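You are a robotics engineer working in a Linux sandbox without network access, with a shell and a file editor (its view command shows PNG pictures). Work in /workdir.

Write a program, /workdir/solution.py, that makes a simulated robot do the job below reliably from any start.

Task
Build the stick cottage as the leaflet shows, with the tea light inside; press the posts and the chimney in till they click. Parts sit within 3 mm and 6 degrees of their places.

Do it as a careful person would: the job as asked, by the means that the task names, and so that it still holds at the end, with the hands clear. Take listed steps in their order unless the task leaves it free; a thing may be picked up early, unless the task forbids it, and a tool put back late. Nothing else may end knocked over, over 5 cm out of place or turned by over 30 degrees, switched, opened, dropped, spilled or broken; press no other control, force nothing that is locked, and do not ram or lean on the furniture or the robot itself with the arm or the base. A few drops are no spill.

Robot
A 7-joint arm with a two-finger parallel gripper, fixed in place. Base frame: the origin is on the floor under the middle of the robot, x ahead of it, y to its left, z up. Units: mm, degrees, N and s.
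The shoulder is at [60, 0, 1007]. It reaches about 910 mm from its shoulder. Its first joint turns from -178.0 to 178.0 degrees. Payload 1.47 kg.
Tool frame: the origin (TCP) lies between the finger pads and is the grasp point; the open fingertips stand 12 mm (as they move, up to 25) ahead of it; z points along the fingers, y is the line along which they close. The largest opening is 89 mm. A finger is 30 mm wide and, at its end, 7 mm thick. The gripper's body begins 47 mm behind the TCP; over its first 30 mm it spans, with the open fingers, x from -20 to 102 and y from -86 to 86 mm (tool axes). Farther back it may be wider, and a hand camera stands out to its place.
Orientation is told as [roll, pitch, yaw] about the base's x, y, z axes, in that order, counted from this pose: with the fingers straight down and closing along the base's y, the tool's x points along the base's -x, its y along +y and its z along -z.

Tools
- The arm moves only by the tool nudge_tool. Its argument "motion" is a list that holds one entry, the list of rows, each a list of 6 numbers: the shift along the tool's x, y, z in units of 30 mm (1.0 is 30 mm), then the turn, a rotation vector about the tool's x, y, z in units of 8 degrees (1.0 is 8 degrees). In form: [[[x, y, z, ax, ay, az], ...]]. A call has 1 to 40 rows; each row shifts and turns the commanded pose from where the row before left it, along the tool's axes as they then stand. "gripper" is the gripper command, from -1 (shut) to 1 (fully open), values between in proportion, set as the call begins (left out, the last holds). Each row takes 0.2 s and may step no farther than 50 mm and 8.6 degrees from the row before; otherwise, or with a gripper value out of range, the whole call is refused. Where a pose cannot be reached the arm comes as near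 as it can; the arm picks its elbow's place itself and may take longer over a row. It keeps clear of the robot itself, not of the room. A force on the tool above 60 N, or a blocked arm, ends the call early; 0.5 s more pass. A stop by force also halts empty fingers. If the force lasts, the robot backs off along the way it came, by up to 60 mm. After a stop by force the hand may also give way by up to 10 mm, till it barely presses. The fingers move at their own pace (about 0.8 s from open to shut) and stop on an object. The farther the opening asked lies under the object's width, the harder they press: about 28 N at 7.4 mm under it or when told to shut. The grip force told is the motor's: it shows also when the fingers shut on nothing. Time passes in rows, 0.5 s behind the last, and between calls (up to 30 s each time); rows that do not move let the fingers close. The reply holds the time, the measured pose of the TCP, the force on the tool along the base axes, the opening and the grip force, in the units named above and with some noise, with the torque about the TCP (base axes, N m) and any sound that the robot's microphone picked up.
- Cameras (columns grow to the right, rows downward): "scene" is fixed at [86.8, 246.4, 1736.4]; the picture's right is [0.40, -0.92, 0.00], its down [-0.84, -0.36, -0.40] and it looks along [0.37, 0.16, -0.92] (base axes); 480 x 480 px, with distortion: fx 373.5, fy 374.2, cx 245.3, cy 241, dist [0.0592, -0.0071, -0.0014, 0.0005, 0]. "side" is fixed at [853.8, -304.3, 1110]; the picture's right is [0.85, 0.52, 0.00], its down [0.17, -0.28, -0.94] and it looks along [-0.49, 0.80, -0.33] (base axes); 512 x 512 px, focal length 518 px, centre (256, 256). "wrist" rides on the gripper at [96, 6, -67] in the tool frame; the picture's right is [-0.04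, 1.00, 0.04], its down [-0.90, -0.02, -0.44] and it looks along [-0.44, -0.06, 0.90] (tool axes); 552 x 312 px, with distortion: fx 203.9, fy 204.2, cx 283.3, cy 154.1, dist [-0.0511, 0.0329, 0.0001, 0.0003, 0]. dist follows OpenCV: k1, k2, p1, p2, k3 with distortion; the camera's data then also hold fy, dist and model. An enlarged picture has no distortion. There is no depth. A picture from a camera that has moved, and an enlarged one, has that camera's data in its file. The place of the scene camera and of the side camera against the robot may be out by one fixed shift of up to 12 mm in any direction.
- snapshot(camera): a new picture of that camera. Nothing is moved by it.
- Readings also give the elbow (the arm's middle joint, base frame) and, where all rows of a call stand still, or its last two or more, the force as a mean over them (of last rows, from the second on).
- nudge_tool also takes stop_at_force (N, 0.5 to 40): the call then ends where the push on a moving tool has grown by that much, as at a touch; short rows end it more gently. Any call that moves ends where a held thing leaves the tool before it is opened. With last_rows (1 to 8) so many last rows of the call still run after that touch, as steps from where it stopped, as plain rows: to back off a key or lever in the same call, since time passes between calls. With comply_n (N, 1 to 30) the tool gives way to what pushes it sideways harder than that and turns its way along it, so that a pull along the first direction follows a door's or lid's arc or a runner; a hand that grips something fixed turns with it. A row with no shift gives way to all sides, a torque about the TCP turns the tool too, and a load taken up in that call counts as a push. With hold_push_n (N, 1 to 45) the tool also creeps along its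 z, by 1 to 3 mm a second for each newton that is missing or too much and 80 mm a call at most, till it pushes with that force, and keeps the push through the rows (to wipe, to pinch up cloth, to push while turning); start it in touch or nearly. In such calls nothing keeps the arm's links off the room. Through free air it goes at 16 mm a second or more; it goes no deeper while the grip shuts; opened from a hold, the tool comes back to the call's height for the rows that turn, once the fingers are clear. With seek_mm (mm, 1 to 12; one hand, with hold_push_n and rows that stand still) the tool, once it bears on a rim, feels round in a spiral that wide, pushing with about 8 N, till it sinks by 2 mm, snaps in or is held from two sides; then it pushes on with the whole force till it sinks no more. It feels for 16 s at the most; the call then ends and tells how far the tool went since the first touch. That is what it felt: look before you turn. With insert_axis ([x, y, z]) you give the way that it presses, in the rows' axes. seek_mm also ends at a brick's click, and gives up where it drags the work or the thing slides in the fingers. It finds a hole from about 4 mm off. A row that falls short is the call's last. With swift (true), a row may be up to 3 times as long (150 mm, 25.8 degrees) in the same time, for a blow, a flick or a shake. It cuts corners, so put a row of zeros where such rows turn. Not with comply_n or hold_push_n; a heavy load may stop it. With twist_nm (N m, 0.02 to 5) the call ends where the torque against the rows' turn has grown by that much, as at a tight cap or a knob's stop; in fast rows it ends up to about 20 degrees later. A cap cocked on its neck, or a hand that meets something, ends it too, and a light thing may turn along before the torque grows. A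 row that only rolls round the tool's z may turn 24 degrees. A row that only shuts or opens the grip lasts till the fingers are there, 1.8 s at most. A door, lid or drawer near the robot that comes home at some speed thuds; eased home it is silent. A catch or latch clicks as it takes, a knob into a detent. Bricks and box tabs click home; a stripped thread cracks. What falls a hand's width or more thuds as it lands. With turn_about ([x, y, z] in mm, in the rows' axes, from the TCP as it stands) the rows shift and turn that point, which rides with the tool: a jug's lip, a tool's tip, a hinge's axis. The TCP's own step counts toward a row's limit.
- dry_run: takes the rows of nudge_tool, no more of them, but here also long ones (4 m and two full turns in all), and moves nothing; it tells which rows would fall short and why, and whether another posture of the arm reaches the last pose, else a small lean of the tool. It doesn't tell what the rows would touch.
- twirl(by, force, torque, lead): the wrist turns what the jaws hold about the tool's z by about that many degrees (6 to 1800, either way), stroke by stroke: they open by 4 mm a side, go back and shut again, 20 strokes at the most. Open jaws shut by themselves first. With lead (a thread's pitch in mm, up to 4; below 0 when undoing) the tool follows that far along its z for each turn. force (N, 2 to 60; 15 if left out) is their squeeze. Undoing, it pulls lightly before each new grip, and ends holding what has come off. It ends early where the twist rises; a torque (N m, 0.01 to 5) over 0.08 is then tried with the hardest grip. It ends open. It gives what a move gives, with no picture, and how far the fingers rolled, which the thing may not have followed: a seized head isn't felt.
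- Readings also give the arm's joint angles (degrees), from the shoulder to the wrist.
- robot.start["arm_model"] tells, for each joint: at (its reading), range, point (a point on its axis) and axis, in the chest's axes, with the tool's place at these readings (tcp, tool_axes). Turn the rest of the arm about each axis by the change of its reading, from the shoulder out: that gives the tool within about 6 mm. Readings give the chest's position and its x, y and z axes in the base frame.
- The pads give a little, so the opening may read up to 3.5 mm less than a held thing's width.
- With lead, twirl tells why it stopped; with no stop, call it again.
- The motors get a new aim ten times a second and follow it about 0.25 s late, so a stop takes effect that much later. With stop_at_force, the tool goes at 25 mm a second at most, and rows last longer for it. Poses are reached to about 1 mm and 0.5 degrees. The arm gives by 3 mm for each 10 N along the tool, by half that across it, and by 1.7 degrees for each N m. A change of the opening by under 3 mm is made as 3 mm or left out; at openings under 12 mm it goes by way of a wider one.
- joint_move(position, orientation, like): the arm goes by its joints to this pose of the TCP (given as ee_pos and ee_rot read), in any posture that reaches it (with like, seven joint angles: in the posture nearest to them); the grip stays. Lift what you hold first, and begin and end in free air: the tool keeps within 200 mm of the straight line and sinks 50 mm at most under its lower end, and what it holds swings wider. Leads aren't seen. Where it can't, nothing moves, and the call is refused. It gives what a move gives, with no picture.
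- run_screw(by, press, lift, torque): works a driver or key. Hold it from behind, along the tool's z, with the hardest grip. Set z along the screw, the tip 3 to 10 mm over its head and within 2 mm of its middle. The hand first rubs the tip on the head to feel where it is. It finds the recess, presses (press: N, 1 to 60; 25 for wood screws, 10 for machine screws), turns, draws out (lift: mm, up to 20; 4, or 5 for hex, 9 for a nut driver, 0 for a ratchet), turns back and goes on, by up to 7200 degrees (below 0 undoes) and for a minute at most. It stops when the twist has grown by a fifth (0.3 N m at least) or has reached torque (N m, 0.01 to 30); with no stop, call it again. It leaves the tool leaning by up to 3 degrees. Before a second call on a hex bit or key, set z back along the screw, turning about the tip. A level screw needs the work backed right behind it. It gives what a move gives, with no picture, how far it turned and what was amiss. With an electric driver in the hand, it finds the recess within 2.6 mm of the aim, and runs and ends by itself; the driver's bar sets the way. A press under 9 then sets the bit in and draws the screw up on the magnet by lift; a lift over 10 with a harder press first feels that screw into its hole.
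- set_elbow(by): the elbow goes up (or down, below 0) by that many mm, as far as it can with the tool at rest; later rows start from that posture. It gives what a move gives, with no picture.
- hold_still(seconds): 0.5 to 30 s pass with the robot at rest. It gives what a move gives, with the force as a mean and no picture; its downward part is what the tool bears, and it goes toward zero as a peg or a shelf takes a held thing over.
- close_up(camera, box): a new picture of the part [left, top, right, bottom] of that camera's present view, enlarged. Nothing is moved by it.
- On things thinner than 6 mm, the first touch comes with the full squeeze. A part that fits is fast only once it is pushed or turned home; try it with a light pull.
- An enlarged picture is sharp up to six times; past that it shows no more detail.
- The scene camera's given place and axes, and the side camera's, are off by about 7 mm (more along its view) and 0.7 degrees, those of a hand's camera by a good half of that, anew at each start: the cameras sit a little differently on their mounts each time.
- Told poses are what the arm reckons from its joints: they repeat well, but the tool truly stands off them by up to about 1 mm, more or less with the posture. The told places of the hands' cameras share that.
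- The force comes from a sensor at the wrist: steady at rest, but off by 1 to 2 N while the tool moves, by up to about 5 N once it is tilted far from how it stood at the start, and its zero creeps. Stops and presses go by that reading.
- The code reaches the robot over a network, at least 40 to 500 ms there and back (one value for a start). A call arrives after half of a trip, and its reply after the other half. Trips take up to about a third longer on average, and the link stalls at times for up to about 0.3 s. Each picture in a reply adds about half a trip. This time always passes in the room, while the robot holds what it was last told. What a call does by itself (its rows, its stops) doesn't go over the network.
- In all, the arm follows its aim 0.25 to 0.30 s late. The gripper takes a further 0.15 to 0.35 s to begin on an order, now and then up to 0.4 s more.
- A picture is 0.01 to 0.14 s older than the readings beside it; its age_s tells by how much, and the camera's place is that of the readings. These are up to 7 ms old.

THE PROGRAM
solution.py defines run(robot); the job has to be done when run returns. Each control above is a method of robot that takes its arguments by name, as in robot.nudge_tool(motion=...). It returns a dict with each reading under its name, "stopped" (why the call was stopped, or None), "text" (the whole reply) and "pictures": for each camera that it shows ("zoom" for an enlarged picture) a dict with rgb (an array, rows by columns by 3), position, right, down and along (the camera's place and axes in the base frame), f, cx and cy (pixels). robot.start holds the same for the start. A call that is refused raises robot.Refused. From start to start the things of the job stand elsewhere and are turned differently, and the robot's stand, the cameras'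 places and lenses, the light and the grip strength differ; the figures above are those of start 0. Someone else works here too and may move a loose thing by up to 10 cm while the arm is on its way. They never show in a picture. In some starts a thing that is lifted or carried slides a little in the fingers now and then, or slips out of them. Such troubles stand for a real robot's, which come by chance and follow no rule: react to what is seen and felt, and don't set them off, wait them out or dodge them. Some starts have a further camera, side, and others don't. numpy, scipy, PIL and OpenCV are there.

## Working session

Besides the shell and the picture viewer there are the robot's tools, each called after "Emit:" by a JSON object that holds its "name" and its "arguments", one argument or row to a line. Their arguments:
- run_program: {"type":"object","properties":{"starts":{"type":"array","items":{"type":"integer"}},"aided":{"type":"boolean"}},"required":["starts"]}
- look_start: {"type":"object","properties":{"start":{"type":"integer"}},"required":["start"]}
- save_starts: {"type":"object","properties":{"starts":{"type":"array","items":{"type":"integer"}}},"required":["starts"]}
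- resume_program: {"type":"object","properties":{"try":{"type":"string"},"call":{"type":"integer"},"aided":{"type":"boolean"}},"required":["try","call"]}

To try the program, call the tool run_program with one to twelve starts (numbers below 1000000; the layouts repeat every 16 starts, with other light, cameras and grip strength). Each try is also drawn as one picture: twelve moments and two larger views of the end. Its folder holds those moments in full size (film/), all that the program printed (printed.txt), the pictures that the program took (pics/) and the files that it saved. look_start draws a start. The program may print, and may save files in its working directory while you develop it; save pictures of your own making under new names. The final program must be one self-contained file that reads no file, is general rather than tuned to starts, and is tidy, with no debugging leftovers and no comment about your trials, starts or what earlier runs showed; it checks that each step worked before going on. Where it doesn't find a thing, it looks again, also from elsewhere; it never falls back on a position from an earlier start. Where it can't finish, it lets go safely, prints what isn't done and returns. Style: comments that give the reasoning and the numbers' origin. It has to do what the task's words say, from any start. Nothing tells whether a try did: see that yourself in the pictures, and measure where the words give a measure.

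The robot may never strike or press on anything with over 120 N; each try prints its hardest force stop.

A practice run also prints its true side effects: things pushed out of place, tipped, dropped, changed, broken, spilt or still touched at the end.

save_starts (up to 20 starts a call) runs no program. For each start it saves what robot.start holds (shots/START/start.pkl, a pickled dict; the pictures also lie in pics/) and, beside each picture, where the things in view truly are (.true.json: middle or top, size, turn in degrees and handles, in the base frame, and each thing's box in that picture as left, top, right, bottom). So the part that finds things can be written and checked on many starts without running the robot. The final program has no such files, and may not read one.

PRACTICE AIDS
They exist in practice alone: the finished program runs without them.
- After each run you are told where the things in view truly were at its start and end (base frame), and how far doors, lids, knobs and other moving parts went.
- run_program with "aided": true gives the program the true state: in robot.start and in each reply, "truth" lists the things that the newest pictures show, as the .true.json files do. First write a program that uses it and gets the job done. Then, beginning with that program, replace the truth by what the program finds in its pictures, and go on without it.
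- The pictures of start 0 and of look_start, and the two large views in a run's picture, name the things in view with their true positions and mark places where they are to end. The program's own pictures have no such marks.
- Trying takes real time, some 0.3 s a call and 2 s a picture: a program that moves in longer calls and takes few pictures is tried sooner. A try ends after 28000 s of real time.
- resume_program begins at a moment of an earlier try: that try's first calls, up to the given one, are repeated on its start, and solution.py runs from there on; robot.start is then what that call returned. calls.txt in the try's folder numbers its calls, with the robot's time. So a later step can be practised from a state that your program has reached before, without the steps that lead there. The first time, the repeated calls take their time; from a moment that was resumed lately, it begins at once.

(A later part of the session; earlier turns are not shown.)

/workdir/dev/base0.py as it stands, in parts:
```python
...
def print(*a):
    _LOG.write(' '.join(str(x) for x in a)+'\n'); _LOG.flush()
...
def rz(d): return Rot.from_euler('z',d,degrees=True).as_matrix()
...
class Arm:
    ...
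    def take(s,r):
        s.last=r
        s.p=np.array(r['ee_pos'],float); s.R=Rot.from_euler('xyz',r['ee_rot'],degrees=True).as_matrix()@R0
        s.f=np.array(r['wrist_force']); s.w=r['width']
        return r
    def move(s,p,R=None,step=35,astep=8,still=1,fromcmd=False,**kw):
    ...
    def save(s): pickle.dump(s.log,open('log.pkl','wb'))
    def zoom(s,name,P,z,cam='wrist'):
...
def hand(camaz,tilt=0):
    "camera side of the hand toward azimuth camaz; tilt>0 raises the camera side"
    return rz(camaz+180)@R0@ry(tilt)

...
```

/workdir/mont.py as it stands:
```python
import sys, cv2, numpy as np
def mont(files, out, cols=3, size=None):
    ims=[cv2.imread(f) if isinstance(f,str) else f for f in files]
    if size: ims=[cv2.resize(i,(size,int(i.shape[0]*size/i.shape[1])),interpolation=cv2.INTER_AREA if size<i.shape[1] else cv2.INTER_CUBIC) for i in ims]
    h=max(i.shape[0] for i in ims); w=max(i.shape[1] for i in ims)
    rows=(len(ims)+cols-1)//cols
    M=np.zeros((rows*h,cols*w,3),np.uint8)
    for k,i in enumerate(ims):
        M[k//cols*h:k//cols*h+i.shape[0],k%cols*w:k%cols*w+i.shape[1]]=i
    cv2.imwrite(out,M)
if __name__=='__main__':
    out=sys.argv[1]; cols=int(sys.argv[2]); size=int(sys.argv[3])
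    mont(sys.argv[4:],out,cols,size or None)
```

Emit:
{"name": "run_program", "arguments": {
  "starts": [0],
  "aided": true
}}

```text
start 0: the program ran to its end; ended at 242 s after 150 calls; force stops 0; side effects: none; picture: runs/005_start0/film.png
truly, at the start (base frame, mm): plain wall panel middle [321.0, 676.0, 776.0], turned -38.0 degrees; window panel middle [196.0, 775.0, 776.0], turned 169.0 degrees; window panel middle [257.0, 592.0, 776.0], turned -38.0 degrees; door panel middle [140.0, 664.0, 776.0], turned -88.0 degrees; battery tea light middle [206.0, 426.0, 752.0], turned -59.0 degrees; stick roof middle [586.0, 391.0, 772.0], turned 56.0 degrees; picket fence middle [631.0, 197.0, 760.0], turned 142.0 degrees; picket fence middle [695.0, 295.0, 760.0], turned 137.0 degrees; grooved post middle [221.0, 482.0, 790.0], turned -129.0 degrees; grooved post middle [174.0, 518.0, 790.0], turned 142.0 degrees; grooved post middle [152.0, 546.0, 788.0], turned 151.0 degrees; grooved post middle [57.0, 605.0, 788.0], turned 143.0 degrees; chimney middle [659.0, 131.0, 746.0], turned -150.0 degrees
truly, at the end (base frame, mm): plain wall panel middle [321.0, 676.0, 776.0], turned -38.0 degrees; window panel middle [196.0, 775.0, 776.0], turned 169.0 degrees; window panel middle [257.0, 592.0, 776.0], turned -38.0 degrees; door panel middle [140.0, 664.0, 776.0], turned -88.0 degrees; battery tea light middle [206.0, 426.0, 752.0], turned -59.0 degrees; stick roof middle [586.0, 391.0, 772.0], turned 56.0 degrees; picket fence middle [631.0, 197.0, 760.0], turned 142.0 degrees; picket fence middle [695.0, 295.0, 760.0], turned 137.0 degrees; grooved post middle [221.0, 482.0, 790.0], turned -129.0 degrees; grooved post middle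 [174.0, 518.0, 790.0], turned 142.0 degrees; grooved post middle [152.0, 546.0, 788.0], turned 151.0 degrees; grooved post middle [57.0, 605.0, 788.0], turned 143.0 degrees; chimney middle [659.0, 131.0, 746.0], turned -150.0 degrees; garden baseboard middle [420.0, 492.0, 746.0], turned -38.0 degrees; cottage kit board middle [408.0, 477.0, 743.0], turned -38.0 degrees; leaflet middle [647.0, 689.0, 859.0], turned -32.0 degrees
```

```bash
cd /workdir; grep -A1 "^mv n 2 " runs/005_start0/log.txt | grep -v '^--' | paste - - | sed 's/mv n 2 t [0-9.]* real [0-9.]* //; s/F \[.*\] w 89.0 0..//' | head -24; python3 -c "
import pickle,cv2
from mont import mont
L=pickle.load(open('runs/005_start0/log.pkl','rb'))
I=[]
for k,l in enumerate(L):
    im=l['pic']['rgb'][...,::-1].copy(); cv2.putText(im,f'{k} '+l['name'],(3,15),0,0.5,(0,0,0),1); I.append(im)
mont(I[13:25],'v/a.png',3); mont(I[25:43],'v/b.png',3); mont(I[:13],'v/c.png',4,400)
"
```

```text
p [417.2 486.3 899.7] err [ 0.5 -0.3 -0.3] [-0.16  0.12  0.  ]   
p [411.1 481.7 894.1] err [-11.2 -15.7  -5.9] [ 4.52 -3.47 -0.  ]   
p [404.9 481.6 856.3] err [ -9.4 -13.2  -6.3] [ 4.64 -3.31  0.01] F [0.1, -0.5, 0.1] w 0.0 22.3  	[84.2, 30.7, -34.6, 101.7, 22.8, 48.5, -12.7]
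p [404.9 481.6 856.3] err [ -9.6 -13.2  -6.3] [ 4.64 -3.31  0.01] F [0.1, -0.8, 0.1] w 0.0 22.3  	[84.2, 30.7, -34.6, 101.7, 22.8, 48.5, -12.7]
p [404.9 481.6 856.3] err [ -9.8 -13.2  -6.3] [ 4.64 -3.31  0.01] F [0.2, -0.7, -0.1] w 0.0 22.5  	[84.2, 30.7, -34.6, 101.7, 22.8, 48.5, -12.7]
p [405.6 482.2 856.5] err [ -9.3 -12.6  -6.1] [ 4.64 -3.31  0.01] F [0.0, -0.7, -0.2] w 0.0 22.3  	[84.1, 30.9, -34.5, 101.5, 22.8, 48.6, -12.8]
p [405.6 482.2 856.5] err [ -9.5 -12.6  -6.1] [ 4.64 -3.31  0.01] F [0.2, -0.9, -0.1] w 0.0 22.3  	[84.1, 30.8, -34.5, 101.5, 22.8, 48.6, -12.8]
p [406.1 480.8 856.5] err [ -9.2 -14.   -6.1] [ 4.64 -3.31  0.01] F [0.1, -0.8, -0.2] w 0.0 22.5  	[84.0, 30.8, -34.6, 101.6, 22.8, 48.6, -12.9]
p [406.  481.  856.5] err [ -9.5 -13.8  -6.1] [ 4.64 -3.31  0.01] F [0.3, -0.8, -0.1] w 0.0 22.7  	[84.0, 30.8, -34.6, 101.6, 22.8, 48.6, -12.9]
p [406.  481.  856.5] err [ -9.7 -13.8  -6.1] [ 4.64 -3.31  0.01] F [0.1, -0.8, -0.2] w 0.0 22.7  	[84.0, 30.8, -34.6, 101.6, 22.8, 48.6, -12.9]
p [406.  481.  856.5] err [ -9.7 -14.   -6.1] [ 4.64 -3.31  0.01] F [0.1, -0.6, 0.0] w 0.0 22.1  	[84.0, 30.8, -34.6, 101.6, 22.8, 48.6, -12.9]
p [406.8 481.3 856.5] err [ -8.9 -13.9  -6.1] [ 4.64 -3.31  0.01] F [0.1, -0.6, 0.1] w 0.0 22.4  	[83.9, 30.9, -34.5, 101.4, 22.8, 48.7, -12.9]
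p [406.5 482.4 856.5] err [ -9.2 -13.   -6.1] [ 4.64 -3.31  0.01] F [0.0, -0.5, 0.0] w 0.0 22.2  	[83.9, 31.0, -34.5, 101.2, 22.8, 48.7, -12.8]
p [406.6 482.3 856.5] err [ -9.1 -13.3  -6.1] [ 4.64 -3.31  0.01] F [0.1, -0.3, -0.1] w 0.0 22.2  	[83.9, 31.0, -34.5, 101.3, 22.8, 48.7, -12.8]
p [406.6 482.3 856.5] err [ -9.1 -13.5  -6.1] [ 4.64 -3.31  0.01] F [0.3, -0.7, 0.0] w 0.0 22.4  	[83.9, 31.0, -34.5, 101.3, 22.8, 48.7, -12.9]
p [406.6 482.3 856.5] err [ -9.1 -13.7  -6.1] [ 4.64 -3.31  0.01] F [0.5, -0.6, -0.1] w 0.0 22.5  	[83.9, 31.0, -34.5, 101.3, 22.8, 48.7, -12.9]
p [406.6 482.3 856.5] err [ -9.1 -13.9  -6.1] [ 4.64 -3.31  0.01] F [0.2, -0.6, -0.1] w 0.0 22.7  	[83.9, 31.0, -34.5, 101.3, 22.8, 48.7, -12.8]
p [406.6 482.3 856.5] err [ -9.1 -14.1  -6.1] [ 4.64 -3.31  0.01] F [0.2, -0.3, -0.1] w 0.0 22.4  	[83.9, 31.0, -34.5, 101.3, 22.8, 48.7, -12.9]
p [406.6 482.3 856.5] err [ -9.1 -14.1  -6.3] [ 4.64 -3.31  0.01] F [0.6, -0.4, 0.0] w 0.0 22.3  	[83.9, 31.0, -34.5, 101.3, 22.8, 48.7, -12.9]
p [406.6 482.3 856.5] err [ -9.1 -14.1  -6.5] [ 4.64 -3.31  0.01] F [0.1, -0.5, -0.1] w 0.0 22.4  	[83.9, 31.0, -34.5, 101.3, 22.8, 48.7, -12.8]
p [406.  483.4 857.6] err [ -9.7 -13.   -5.6] [ 4.64 -3.31  0.01] F [0.3, -0.7, 0.3] w 0.0 22.1  	[83.9, 31.0, -34.5, 101.1, 22.8, 48.9, -12.7]
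p [406.  483.4 857.6] err [ -9.7 -13.   -5.8] [ 4.64 -3.31  0.01] F [0.3, -0.6, 0.3] w 0.0 22.5  	[83.9, 31.0, -34.5, 101.1, 22.8, 48.9, -12.7]
p [406.  483.4 857.6] err [ -9.7 -13.   -6. ] [ 4.64 -3.31  0.01] F [0.4, -0.6, 0.2] w 0.0 22.3  	[83.9, 31.0, -34.5, 101.1, 22.8, 48.9, -12.7]
p [406.  483.4 857.6] err [ -9.7 -13.   -6.2] [ 4.64 -3.31  0.01] F [0.4, -0.9, 0.2] w 0.0 22.0  	[83.9, 31.0, -34.5, 101.1, 22.8, 48.9, -12.7]
```

View /workdir/v/a.png

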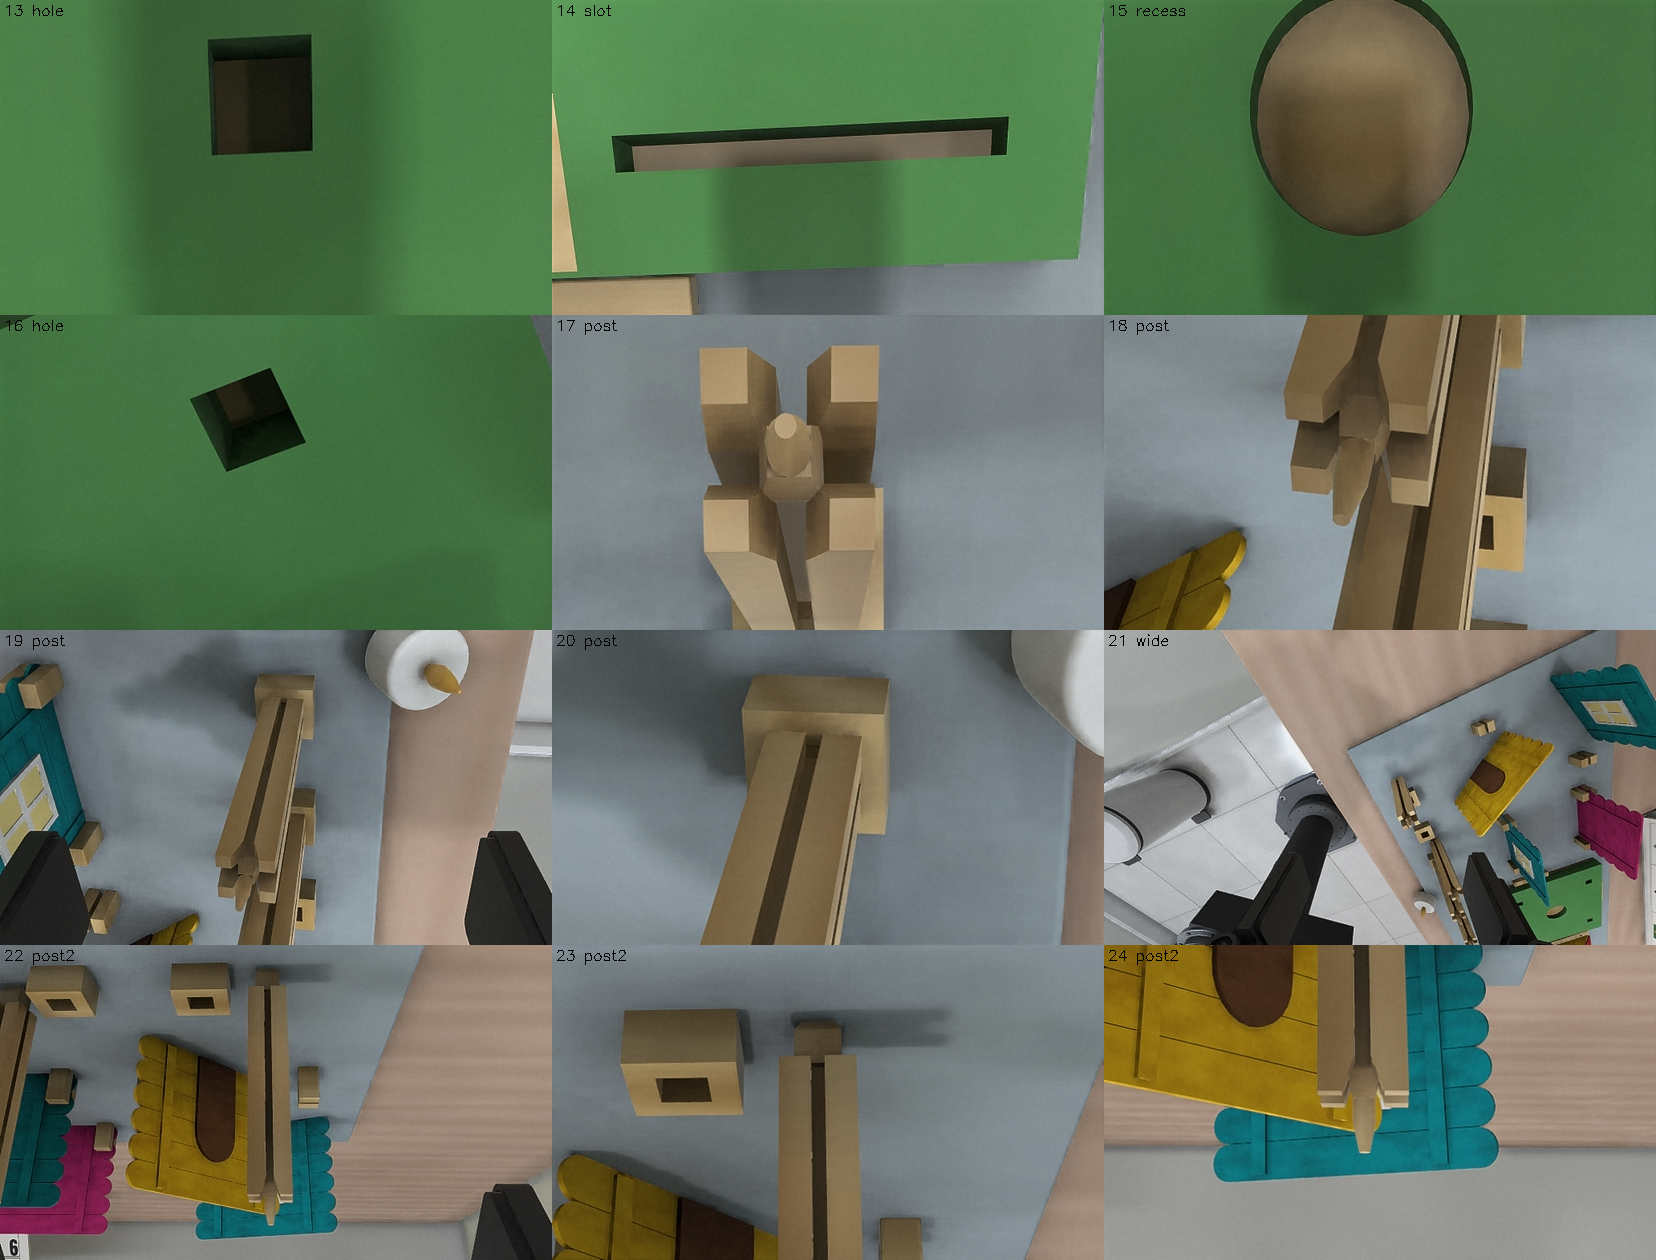

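View /workdir/v/b.png

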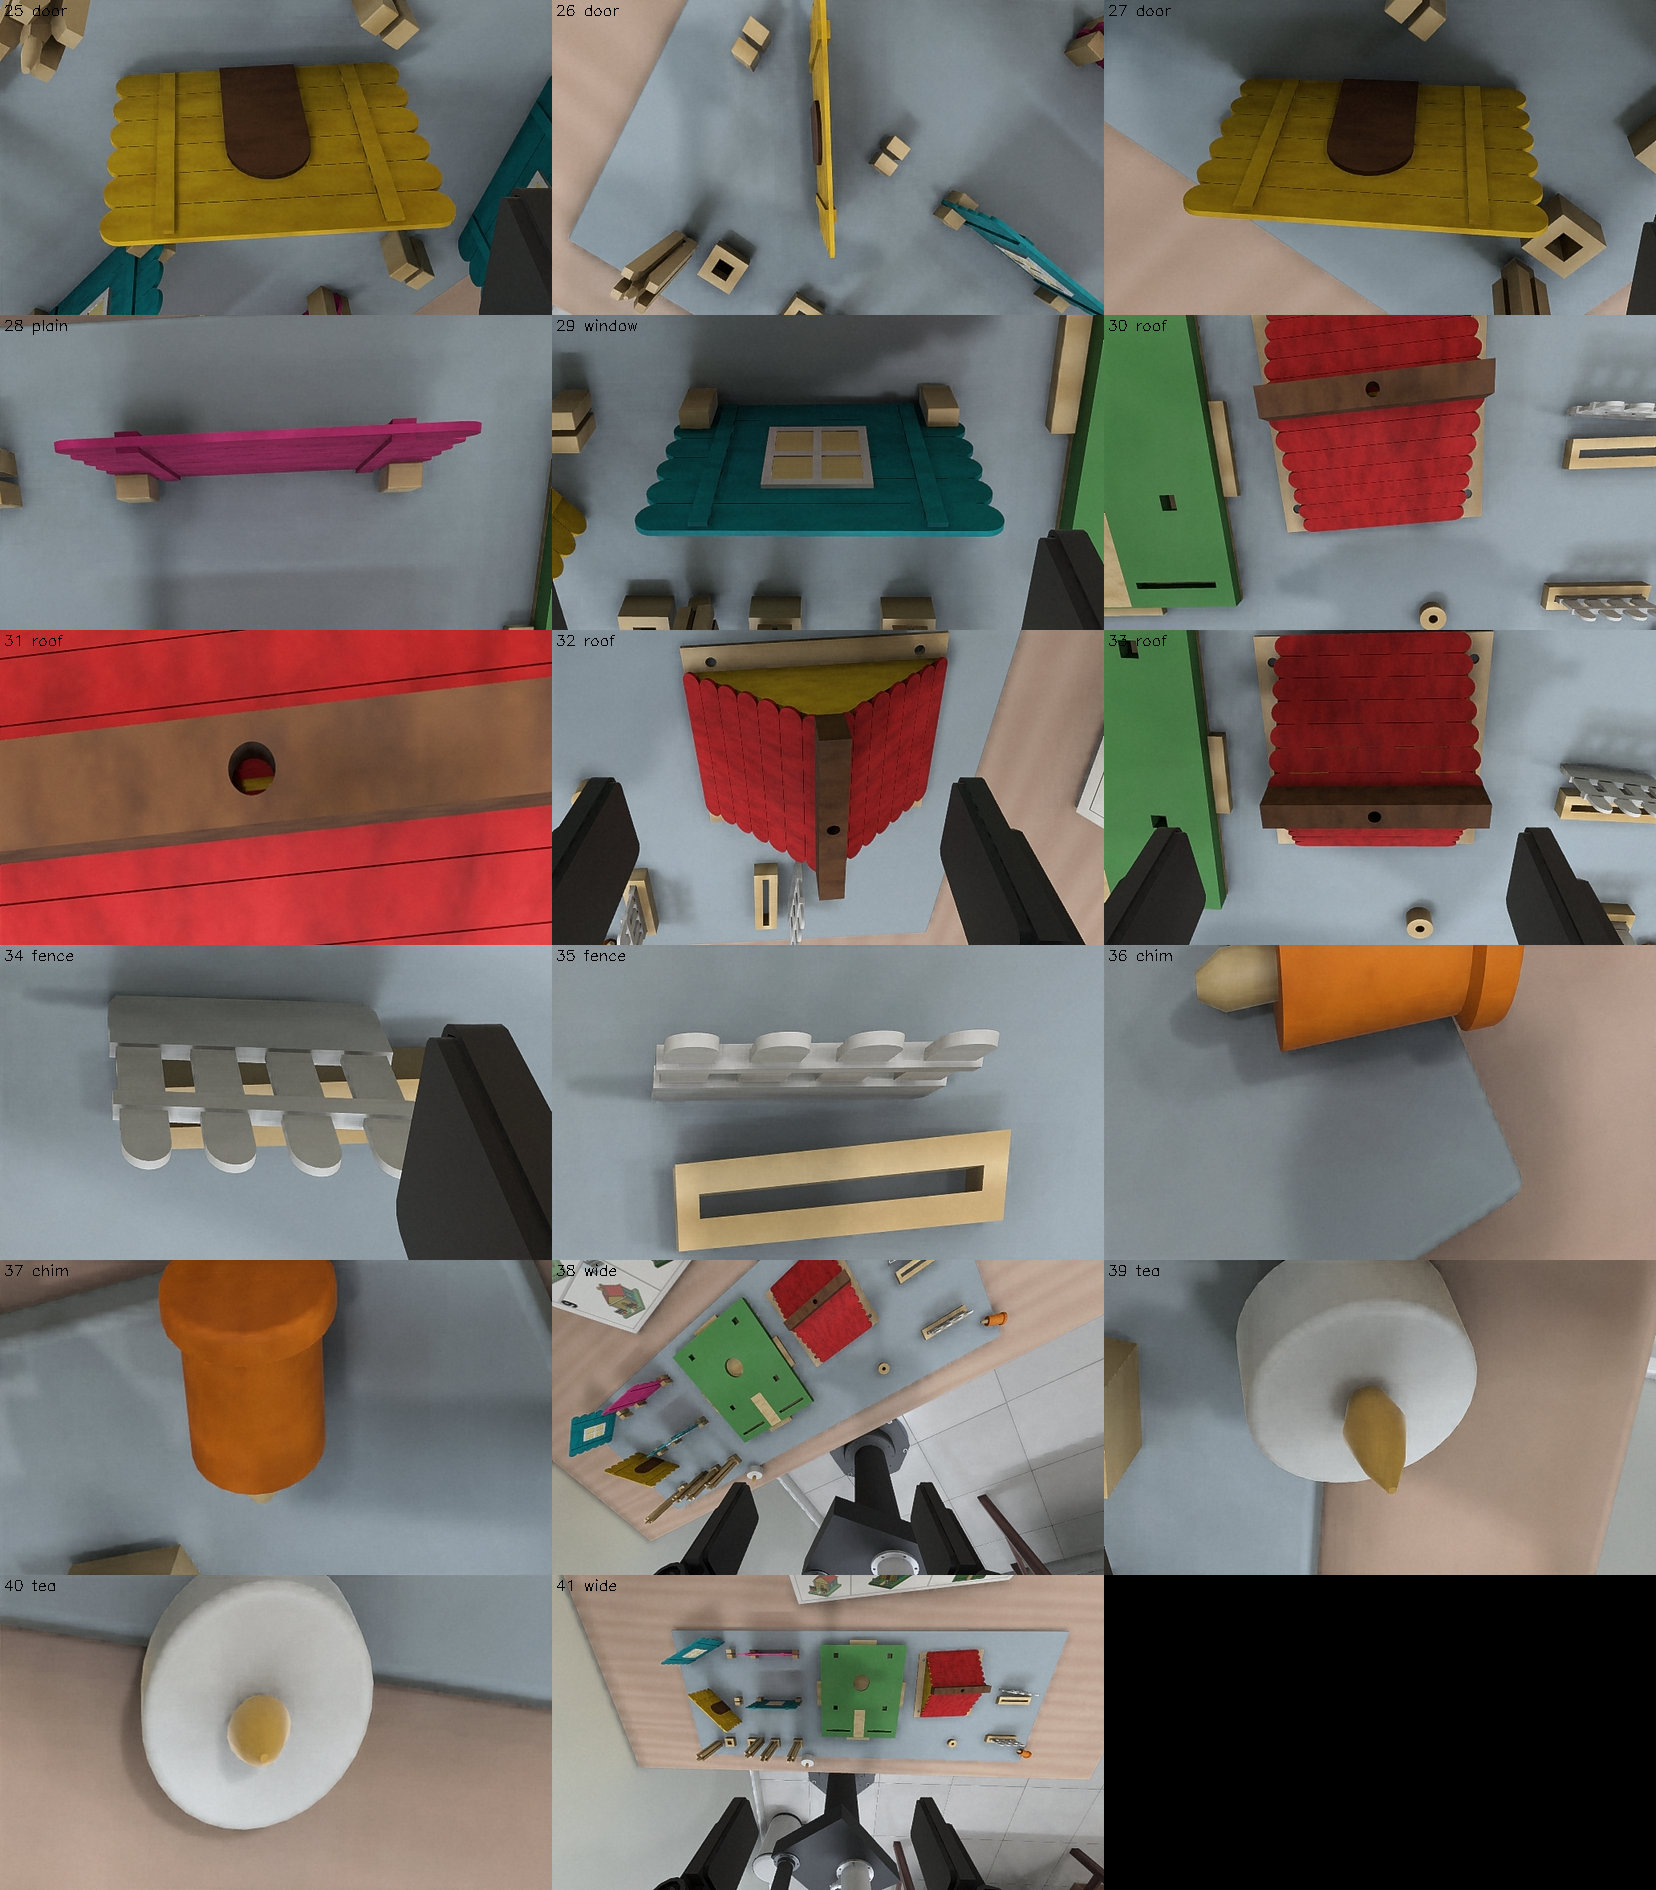

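```bash
cd /workdir; cut -c1-200 runs/005_start0/log.txt | sed -n 8,22p | sed 's/real [0-9.]* //; s/F \[.*\] w//'; tail -3 runs/005_start0/log.txt
```

```text
mv n 3 t 14.7 p [441.8 531.  984.5] err [-0.   0.1 -0.6] [0.  0.  0.2]  89.0 0.0  
[70.7, 43.3, -31.1, 56.5, 20.8, 85.0, -7.6]
mv n 6 t 17.4 p [387.9 459.9 906.4] err [ 0.3 -0.4 -0.2] [-0.11 -0.15 -0.17]  89.0 0.1  
[93.1, 13.2, -39.1, 121.8, 14.4, 28.5, -7.7]
mv n 7 t 20.8 p [448.  539.2 898.4] err [-12.2 -15.8   1.7] [ 4.61 -3.68 -0.28]  89.0 0.1  
[62.4, 62.4, -27.2, 33.8, 23.1, 96.1, -4.6]
mv n 1 t 22.6 p [447.9 539.4 901.5] err [-12.3 -15.6   1.5] [ 4.61 -3.68 -0.28]  89.0 0.0  
mv n 12 t 26.7 p [410.8 481.8 894.3] err [-11.5 -15.6  -5.7] [ 4.37 -3.34  0.1 ]  89.0 0.0  
mv n 4 t 28.5 p [413.1 484.2 856.6] err [ -9.2 -13.2  -6. ] [ 4.29 -3.28  0.1 ]  89.0 0.0  
[94.0, 38.1, -49.0, 98.4, 35.2, 53.9, 69.5]
mv n 2 t 30.5 p [411.1 481.7 894.1] err [-11.2 -15.7  -5.9] [ 4.52 -3.47 -0.  ]  89.0 0.0  
mv n 6 t 32.6 p [414.9 469.8 896.6] err [-11.6 -16.9  -6.9] [ 4.37 -3.49 -0.14]  89.0 0.0  
mv n 3 t 34.2 p [414.8 470.1 896.9] err [-11.7 -16.6  -6.6] [ 4.48 -3.47  0.06]  89.0 0.0  
[101.2, 37.5, -60.0, 98.8, 38.0, 59.8, 109.2]
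mv n 1 t 36.0 p [414.8 470.1 896.9] err [-11.7 -16.6  -6.6] [ 4.48 -3.47  0.06]  89.0 0.0  
mv n 12 t 235.6 real 1.8 p [114.4 343.9 880.6] err [-48.9 -20.2 -33.5] [ 4.53 -3.39  2.56] F [0.3, 0.5, 0.5] w 89.0 0.0  
mv n 3 t 237.2 real 1.1 p [114.2 343.9 880.5] err [-49.1 -20.2 -33.6] [ 4.66 -3.36  2.46] F [0.4, 0.0, 0.0] w 89.0 0.1  
mv n 14 t 241.5 real 2.1 p [ 384.8  523.9 1136. ] err [-72.  -26.6  -1.1] [ 4.32 -3.41  2.49] F [0.3, -0.1, 0.3] w 89.0 0.2  
```

```bash
cd /workdir; cat > dev/e3.py <<'E'
def run(robot):
    a=Arm(robot)
    G=np.array([419.5,492,753.]); Y=-37.5
    t=time.time()
    r=a.take(robot.joint_move(position=[419.5,492,950],orientation=[0,0,-127.5],like=[54,25,0,80,0,55,0])); print(r['text'],time.time()-t)
    a.cp=np.array([419.5,492,950]); a.cR=hand(52.5)
    rng=np.random.default_rng(0)
    c=G+[0,0,100]; out=[]
    a.move(c,fromcmd=True,gripper=-1)
    for i in range(70):
        d=rng.uniform(-1.5,1.5,3) if i%10 else np.zeros(3)
        if i>=40: d[2]=0
        a.move(c+d,fromcmd=True,still=1); out.append([*d,*(a.p-c),*a.last['ee_rot']])
    np.save('q.npy',np.array(out))
    for i in range(12):
        a.move(c,hand(52.5,0.1*i),fromcmd=True)
    a.move(c,hand(52.5),fromcmd=True)
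    P=G+rz(Y)@[35,10,0]
    a.move(P+[0,0,35],fromcmd=True)
    r=a.move(P+[0,0,15],fromcmd=True,step=1,stop_at_force=3,still=0); print(r['text'])
    r=a.take(robot.nudge_tool(motion=[[[0]*6]*3])); print(r['text'])
    a.zoom('touch',P,3)
    for i in range(6):
        r=a.take(robot.nudge_tool(motion=[[[0,0,1/30,0,0,0]]+[[0]*6]*2])); print(r['ee_pos'],r['ee_rot'],r['wrist_force'],r['ft_torque'],r.get('mean force'))
    a.zoom('touch',P,3)
    a.move(P+[0,0,35])
    r=a.move(P+[0,0,15],step=5,stop_at_force=3,still=0); print(r['text'])
    a.move(P+[0,0,30])
    r=a.take(robot.nudge_tool(motion=[[[0]*6]*10],hold_push_n=10)); print(r['text'])
    a.move(P+[0,0,100])
    a.save()
E
cat dev/base0.py dev/e3.py > solution.py
```

```text
(no output)
```

Emit:
{"name": "run_program", "arguments": {
  "starts": [0],
  "aided": true
}}

```text
start 0: the program ran to its end; ended at 143 s after 101 calls; force stops 0; side effects: none; picture: runs/006_start0/film.png
truly, at the start (base frame, mm): plain wall panel middle [321.0, 676.0, 776.0], turned -38.0 degrees; window panel middle [196.0, 775.0, 776.0], turned 169.0 degrees; window panel middle [257.0, 592.0, 776.0], turned -38.0 degrees; door panel middle [140.0, 664.0, 776.0], turned -88.0 degrees; battery tea light middle [206.0, 426.0, 752.0], turned -59.0 degrees; stick roof middle [586.0, 391.0, 772.0], turned 56.0 degrees; picket fence middle [631.0, 197.0, 760.0], turned 142.0 degrees; picket fence middle [695.0, 295.0, 760.0], turned 137.0 degrees; grooved post middle [221.0, 482.0, 790.0], turned -129.0 degrees; grooved post middle [174.0, 518.0, 790.0], turned 142.0 degrees; grooved post middle [152.0, 546.0, 788.0], turned 151.0 degrees; grooved post middle [57.0, 605.0, 788.0], turned 143.0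 degrees; chimney middle [659.0, 131.0, 746.0], turned -150.0 degrees
truly, at the end (base frame, mm): plain wall panel middle [321.0, 676.0, 776.0], turned -38.0 degrees; window panel middle [196.0, 775.0, 776.0], turned 169.0 degrees; window panel middle [257.0, 593.0, 776.0], turned -38.0 degrees; door panel middle [140.0, 664.0, 776.0], turned -88.0 degrees; battery tea light middle [206.0, 426.0, 752.0], turned -59.0 degrees; stick roof middle [586.0, 391.0, 772.0], turned 56.0 degrees; picket fence middle [631.0, 197.0, 760.0], turned 142.0 degrees; picket fence middle [695.0, 295.0, 760.0], turned 137.0 degrees; grooved post middle [221.0, 482.0, 790.0], turned -129.0 degrees; grooved post middle [174.0, 518.0, 790.0], turned 142.0 degrees; grooved post middle [152.0, 546.0, 788.0], turned 151.0 degrees; grooved post middle [57.0, 605.0, 788.0], turned 143.0 degrees; chimney middle [659.0, 131.0, 746.0], turned -150.0 degrees; garden baseboard middle [420.0, 492.0, 746.0], turned -38.0 degrees; cottage kit board middle [408.0, 477.0, 743.0], turned -38.0 degrees; leaflet middle [647.0, 689.0, 859.0], turned -32.0 degrees
```

```bash
cd /workdir; D=$(ls -d runs/* | tail -1); (head -11 $D/log.txt; tail -n +84 $D/log.txt) | grep -v "chest\|elbow\|joint\|gripper_f\|^width" | sed 's/real [0-9.]* //'; python3 -c "
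import numpy as np
np.set_printoptions(suppress=True,linewidth=200)
q=np.load('$D/q.npy'); e=q[:,3:6]-q[:,:3]; print(e.mean(0),e.std(0),e.min(0),e.max(0)); print(q[::10].round(2)); 
z=q[40:]; print(z[np.lexsort((z[:,4],z[:,3].round(0)))][:,[0,1,3,4,5]].round(1).tolist())"
```

```text
time_s: 2.7
ee_pos: [420.2, 492.0, 950.1]
ee_rot: [-0.1, -0.2, -127.7]
wrist_force: [0.1, 0.0, 0.2]
ft_torque: [0.0, 0.01, 0.0]
mv n 2 t 101.5 p [419.2 492.8 853.5] err [-0.3  0.8  0.5] [-0.16  0.12 -0.2 ] F [0.2, 0.0, 0.1] w 0.0 19.8  
mv n 2 t 102.9 p [419.2 492.8 853.5] err [-0.3  0.8  0.5] [-0.24  0.18 -0.2 ] F [0.2, 0.0, 0.3] w 0.0 19.8  
mv n 2 t 104.3 p [419.2 492.8 853.5] err [-0.3  0.8  0.5] [-0.32  0.24 -0.2 ] F [0.4, -0.1, -0.1] w 0.0 19.8  
mv n 2 t 105.6 p [419.1 492.7 853.4] err [-0.4  0.7  0.4] [ 0.28  0.04 -0.2 ] F [0.2, 0.0, 0.2] w 0.0 19.8  
mv n 2 t 106.9 p [419.1 492.7 853.5] err [-0.4  0.7  0.5] [ 0.14  0.02 -0.2 ] F [0.2, 0.0, 0.3] w 0.0 19.3  
mv n 2 t 108.3 p [419.1 492.7 853.5] err [-0.4  0.7  0.5] [ 0.06  0.08 -0.2 ] F [0.0, 0.0, 0.3] w 0.0 19.8  
mv n 2 t 109.6 p [419.1 492.7 853.5] err [-0.4  0.7  0.5] [-0.02  0.14 -0.2 ] F [0.2, -0.1, 0.4] w 0.0 20.0  
mv n 2 t 111.0 p [419.1 492.7 853.5] err [-0.4  0.7  0.5] [-0.1  0.2 -0.2] F [-0.1, -0.1, 0.3] w 0.0 19.5  
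mv n 2 t 112.4 p [419.  492.6 853.4] err [-0.5  0.6  0.4] [ 0.02 -0.14 -0.2 ] F [0.5, -0.5, 0.3] w 0.0 20.3  
mv n 2 t 113.7 p [419.  492.7 853.5] err [-0.5  0.7  0.5] [-0.06 -0.08 -0.2 ] F [0.3, -0.4, 0.4] w 0.0 20.0  
mv n 2 t 115.0 p [419.  492.7 853.5] err [-0.5  0.7  0.5] [-0.14 -0.02 -0.2 ] F [0.1, -0.4, 0.5] w 0.0 20.0  
mv n 2 t 116.4 p [419.1 492.9 853.6] err [-0.4  0.9  0.6] [-0.08  0.06 -0.2 ] F [0.1, 0.1, 0.1] w 0.0 19.6  
mv n 4 t 118.2 p [453.8 478.8 788.1] err [0.4 0.2 0.1] [-0.08  0.06 -0.2 ] F [0.5, -0.4, 0.2] w 0.0 19.6  
mv n 20 t 121.9 p [453.6 478.9 777.7] err [0.2 0.3 9.7] [-0.08  0.06 -0.2 ] F [-0.5, -0.3, 0.4] w 0.0 20.2 stopped in row 14: the force on the tool changed by as much as was asked; the commanded pose now lies on the row's line, as far along as the tool got 
time_s: 121.9
ee_pos: [453.6, 478.9, 777.7]
ee_rot: [0.0, -0.1, -127.7]
wrist_force: [-0.5, -0.3, 0.4]
ft_torque: [0.0, -0.05, 0.0]
stopped in row 14: the force on the tool changed by as much as was asked; the commanded pose now lies on the row's line, as far along as the tool got
time_s: 123.4
ee_pos: [453.6, 479.0, 777.7]
ee_rot: [0.0, -0.1, -127.7]
wrist_force: [0.0, -0.2, 0.4]
mean force: [-0.22, -0.17, 0.32]
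ft_torque: [0.0, 0.0, 0.0]
[453.7, 479.1, 777.7] [0.0, 0.0, -127.7] [-0.5, -0.5, 2.3] [0.03, -0.05, 0.0] [-0.43, -0.5, 2.07]
[453.7, 479.1, 777.7] [0.0, 0.0, -127.7] [-0.8, -1.1, 4.5] [-0.01, 0.01, 0.0] [-0.95, -1.21, 4.46]
[453.7, 479.1, 777.7] [0.0, 0.0, -127.7] [-1.7, -2.0, 6.2] [-0.01, -0.01, -0.01] [-1.62, -1.93, 6.06]
[453.7, 479.1, 777.7] [0.0, 0.0, -127.7] [-2.4, -2.6, 7.7] [-0.06, 0.01, -0.01] [-2.28, -2.69, 7.66]
[453.7, 479.1, 777.7] [0.0, 0.0, -127.7] [-2.9, -3.4, 9.4] [-0.08, 0.04, 0.01] [-2.96, -3.51, 9.4]
[453.7, 479.1, 777.7] [0.0, 0.0, -127.7] [-3.6, -4.6, 10.9] [-0.04, 0.05, 0.01] [-3.6, -4.33, 11.04]
mv n 2 t 135.0 p [452.8 478.6 781.3] err [-0.6 -0.  -6.7] [-0.08  0.06  0.3 ] F [0.4, -0.3, 0.3] w 0.0 19.6  
mv n 3 t 136.5 p [452.7 478.8 777.8] err [-0.7  0.2  9.8] [0.  0.  0.3] F [-0.3, -0.3, 0.6] w 0.0 19.8 stopped in row 3: the force on the tool changed by as much as was asked; the commanded pose now lies on the row's line, as far along as the tool got 
time_s: 136.5
ee_pos: [452.7, 478.8, 777.8]
ee_rot: [0.0, 0.0, -127.2]
wrist_force: [-0.3, -0.3, 0.6]
ft_torque: [0.03, -0.04, 0.0]
stopped in row 3: the force on the tool changed by as much as was asked; the commanded pose now lies on the row's line, as far along as the tool got
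mv n 2 t 137.9 p [453.5 478.9 782.8] err [ 0.1  0.3 -0.2] [ 0.   0.  -0.2] F [0.2, -0.2, 0.2] w 0.0 19.6  
time_s: 140.8
ee_pos: [453.9, 478.7, 777.6]
ee_rot: [0.0, 0.0, -127.7]
wrist_force: [-3.5, -4.7, 10.2]
mean force: [-2.56, -4.0, 8.54]
ft_torque: [-0.08, 0.12, 0.0]
mv n 4 t 142.6 p [453.5 478.1 847.2] err [ 0.1 -0.5 -5.8] [ 0.   0.  -0.2] F [0.2, -0.1, 0.1] w 0.0 20.0  
[-0.03911556  0.37461113  0.41927762] [0.29603002 0.30586118 0.27441093] [-0.64629204 -0.28848968 -0.23087497] [0.68911494 1.02285627 0.91295465]
[[   0.     0.     0.    -0.4   -0.1   -0.2    0.    -0.1 -127.7]
 [   0.     0.     0.     0.3    0.1    0.5    0.    -0.1 -127.7]
 [   0.     0.     0.    -0.3    0.4    0.2    0.    -0.1 -127.7]
 [   0.     0.     0.    -0.2    0.9    0.4    0.    -0.1 -127.7]
 [   0.     0.     0.     0.1    0.3    0.7    0.    -0.1 -127.7]
 [   0.     0.     0.    -0.4    0.1    0.8    0.    -0.1 -127.7]
 [   0.     0.     0.    -0.2    0.5    0.7    0.    -0.1 -127.7]]
[[-1.5, -0.4, -1.6, 0.3, 0.6], [-1.3, 1.0, -1.5, 1.5, 0.6], [-1.4, 0.7, -1.6, 1.6, 0.7], [-0.6, -0.7, -0.7, 0.0, 0.9], [-1.3, -0.4, -1.3, 0.2, 0.5], [-0.5, -0.2, -1.0, 0.5, 0.7], [-0.6, 0.3, -0.6, 1.2, 0.6], [-0.3, 1.0, -0.8, 1.3, 0.4], [-1.4, 0.7, -1.4, 1.5, 0.7], [-0.3, 1.2, -0.8, 2.0, 0.6], [0.5, -0.7, 0.1, -0.5, 0.4], [0.2, -0.7, 0.2, 0.0, 0.4], [0.0, 0.0, -0.4, 0.1, 0.8], [0.0, 0.0, 0.1, 0.3, 0.7], [0.0, 0.0, -0.2, 0.5, 0.7], [0.3, 1.0, 0.5, 1.6, 0.6], [-0.3, 1.2, -0.3, 1.6, 0.8], [-0.0, 1.4, 0.1, 1.9, 0.6], [1.2, -0.8, 1.4, -0.6, 0.5], [1.4, -0.4, 1.4, -0.4, 0.4], [1.5, -0.6, 1.3, 0.1, 0.9], [1.1, -0.8, 1.2, 0.1, 0.8], [0.8, 0.0, 1.4, 0.2, 0.4], [0.9, 0.2, 0.8, 0.3, 0.4], [1.0, -0.3, 1.0, 0.3, 0.4], [0.5, 0.6, 0.9, 0.9, 0.4], [1.1, 0.0, 0.9, 1.0, 0.4], [1.1, 0.9, 0.7, 1.0, 0.5], [1.4, 1.3, 1.4, 2.3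, 0.6], [1.3, -1.1, 1.6, -0.9, 0.3]]
```

```bash
cd /workdir; cat > dev/rect.py <<'E'
import pickle,cv2,numpy as np,sys
sys.path.insert(0,'.')
L=pickle.load(open('runs/005_start0/log.pkl','rb'))
for k in (1,2,3,5):
    p=L[k]['pic']; im=cv2.resize(p['rgb'],None,fx=4,fy=4,interpolation=cv2.INTER_CUBIC).astype(float)
    g=((im[...,1]-(im[...,0]+im[...,2])/2>26)).astype(np.uint8)
    cs,h=cv2.findContours(g,cv2.RETR_CCOMP,cv2.CHAIN_APPROX_NONE)
    i=max(range(len(cs)),key=lambda i:cv2.contourArea(cs[i]))
    A=np.array([p['right'],p['down'],p['along']]).T
    a=np.radians(-37.5); B=np.array([[np.cos(a),-np.sin(a)],[np.sin(a),np.cos(a)]])
    def bp(c):
        uv=(c[:,0]+.5)/4; d=np.c_[(uv[:,0]-p['cx'])/p['f'],(uv[:,1]-p['cy'])/p['f'],np.ones(len(uv))]@A.T
        return (((p['position']+d*((753.3-p['position'][2])/d[:,2:]))[:,:2]-[419.5,492])@B).astype(np.float32)
    o=bp(cs[i]); ls=[]
    for ax,v in ((0,-90),(1,-105),(0,90),(1,105)):
        q=o[(abs(o[:,ax]-v)<7)&(abs(o[:,1-ax])<75)]
        if len(q)<20: break
        l=cv2.fitLine(q,cv2.DIST_WELSCH,0,.01,.01).ravel(); ls.append(np.cross([l[2],l[3],1],[l[2]+l[0],l[3]+l[1],1]))
    if len(ls)<4: continue
    C=np.array([np.cross(ls[j],ls[(j+1)%4]) for j in range(4)]); C=(C[:,:2]/C[:,2:]).astype(np.float32)
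    H=cv2.getPerspectiveTransform(C,np.float32([[-95,-110],[95,-110],[95,110],[-95,110]]))
    print(k,C.round(1).tolist())
    for j,c in enumerate(cs):
        if h[0,j,3]==i and cv2.contourArea(c)>300:
            q=cv2.perspectiveTransform(bp(c)[None],H)[0]; lo,hi=np.percentile(q,3,axis=0),np.percentile(q,97,axis=0); print('    ',((lo+hi)/2).round(1),(hi-lo).round(1))
    q=cv2.perspectiveTransform(o[None],H)[0]; q=q[(abs(q[:,0])<20)&(q[:,1]<0)&(q[:,1]>-100)]; print('   path',q.min(0),q.max(0))
E
python3 dev/rect.py; python3 - <<'E'
import pickle,cv2,numpy as np
import sys; sys.path.insert(0,'/workdir')
from mont import mont
from scipy.spatial.transform import Rotation as Rot
L=[l for l in pickle.load(open('/workdir/runs/004_start0/log.pkl','rb')) if l['name']=='side']
out=[]
for k,ax,rng in ((0,0,(-130,130,-230,40)),(2,1,(-130,130,-230,40)),(3,1,(-65,65,-95,40)),(4,1,(-95,95,-157,40))):
    l=L[k]; p=l['pic']; A=np.array([p['right'],p['down'],p['along']]).T; sc=780/(rng[1]-rng[0])
    U,V=np.meshgrid(np.arange(rng[0],rng[1],1/sc),np.arange(rng[2],rng[3],1/sc))
    P=l['p']+U[...,None]*l['R'][:,ax]+V[...,None]*l['R'][:,2]; q=(P-p['position'])@A
    im=cv2.remap(p['rgb'],np.float32(p['cx']+p['f']*q[...,0]/q[...,2]),np.float32(p['cy']+p['f']*q[...,1]/q[...,2]),1)[...,::-1]
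    im=(255*(im/255.)**.6).astype(np.uint8).copy()
    for u in range(-120,130,20): cv2.line(im,(int((u-rng[0])*sc),0),(int((u-rng[0])*sc),2000),(0,0,255)); cv2.putText(im,str(u),(int((u-rng[0])*sc),12),0,.4,(255,0,0))
    for v in range(-220,40,20): cv2.line(im,(0,int((v-rng[2])*sc)),(2000,int((v-rng[2])*sc)),(0,0,255)); cv2.putText(im,str(v),(0,int((v-rng[2])*sc)),0,.4,(255,0,0))
    out.append(im)
mont(out,'/workdir/v/a.png',2,700)
E
```

```text
1 [[-93.5999984741211, -106.4000015258789], [84.5, -105.0999984741211], [84.9000015258789, 100.69999694824219], [-93.5, 102.0]]
     [ 60.2 -32.3] [10.3 10.1]
     [59.9 87.8] [9.  9.7]
     [ 52.  -92.3] [60.   5.1]
     [-0.3 27.8] [37.4 37.5]
     [-60.  -32.1] [10.6 10.7]
     [-60.2  87.7] [10. 10.]
     [-52.2 -92.2] [59.7  5.3]
   path [-13.410748 -99.92443 ] [ 13.653243 -36.67425 ]
2 [[-91.5, -98.69999694824219], [87.19999694824219, -98.19999694824219], [87.9000015258789, 109.0], [-91.80000305175781, 108.9000015258789]]
     [-52.1 -91.9] [57.4  4.6]
     [ 52.  -92.2] [57.9  4.7]
     [-60.1 -32. ] [10.4 10.2]
     [ 59.9 -32.2] [10.7 10.6]
     [-0.2 27.9] [37.4 37.3]
     [-60.2  87.8] [10.4 10.6]
     [59.9 87.8] [10.6 10.4]
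   path [-13.286993 -99.98631 ] [ 13.137733 -36.713646]
3 [[-91.5999984741211, -100.19999694824219], [87.4000015258789, -100.69999694824219], [88.4000015258789, 108.30000305175781], [-92.80000305175781, 108.19999694824219]]
     [-51.9 -92.3] [60.1  6. ]
     [ 51.8 -92. ] [59.9  5.6]
     [-60.1 -32.1] [11.  11.2]
     [ 59.9 -32. ] [11.1 11.2]
     [ 0.1 28. ] [37.5 37.6]
     [-59.8  87.9] [10.5 10.2]
     [59.9 87.9] [10.5 10.3]
   path [-13.790434 -99.887184] [ 13.93442 -36.28624]
5 [[-84.80000305175781, -101.19999694824219], [93.30000305175781, -102.5], [93.4000015258789, 105.80000305175781], [-85.0, 104.5999984741211]]
     [-60.1 -32.1] [11.1 10.7]
     [-60.1  87.9] [9.5 9.5]
     [ 0.2 27.9] [37.4 37.5]
     [60.1 87.8] [10.1  9.9]
     [ 60.2 -31.9] [10.3 10.7]
     [ 52.  -92.1] [60.3  5.2]
   path [-14.101057 -99.97396 ] [ 13.519283 -36.305992]
```

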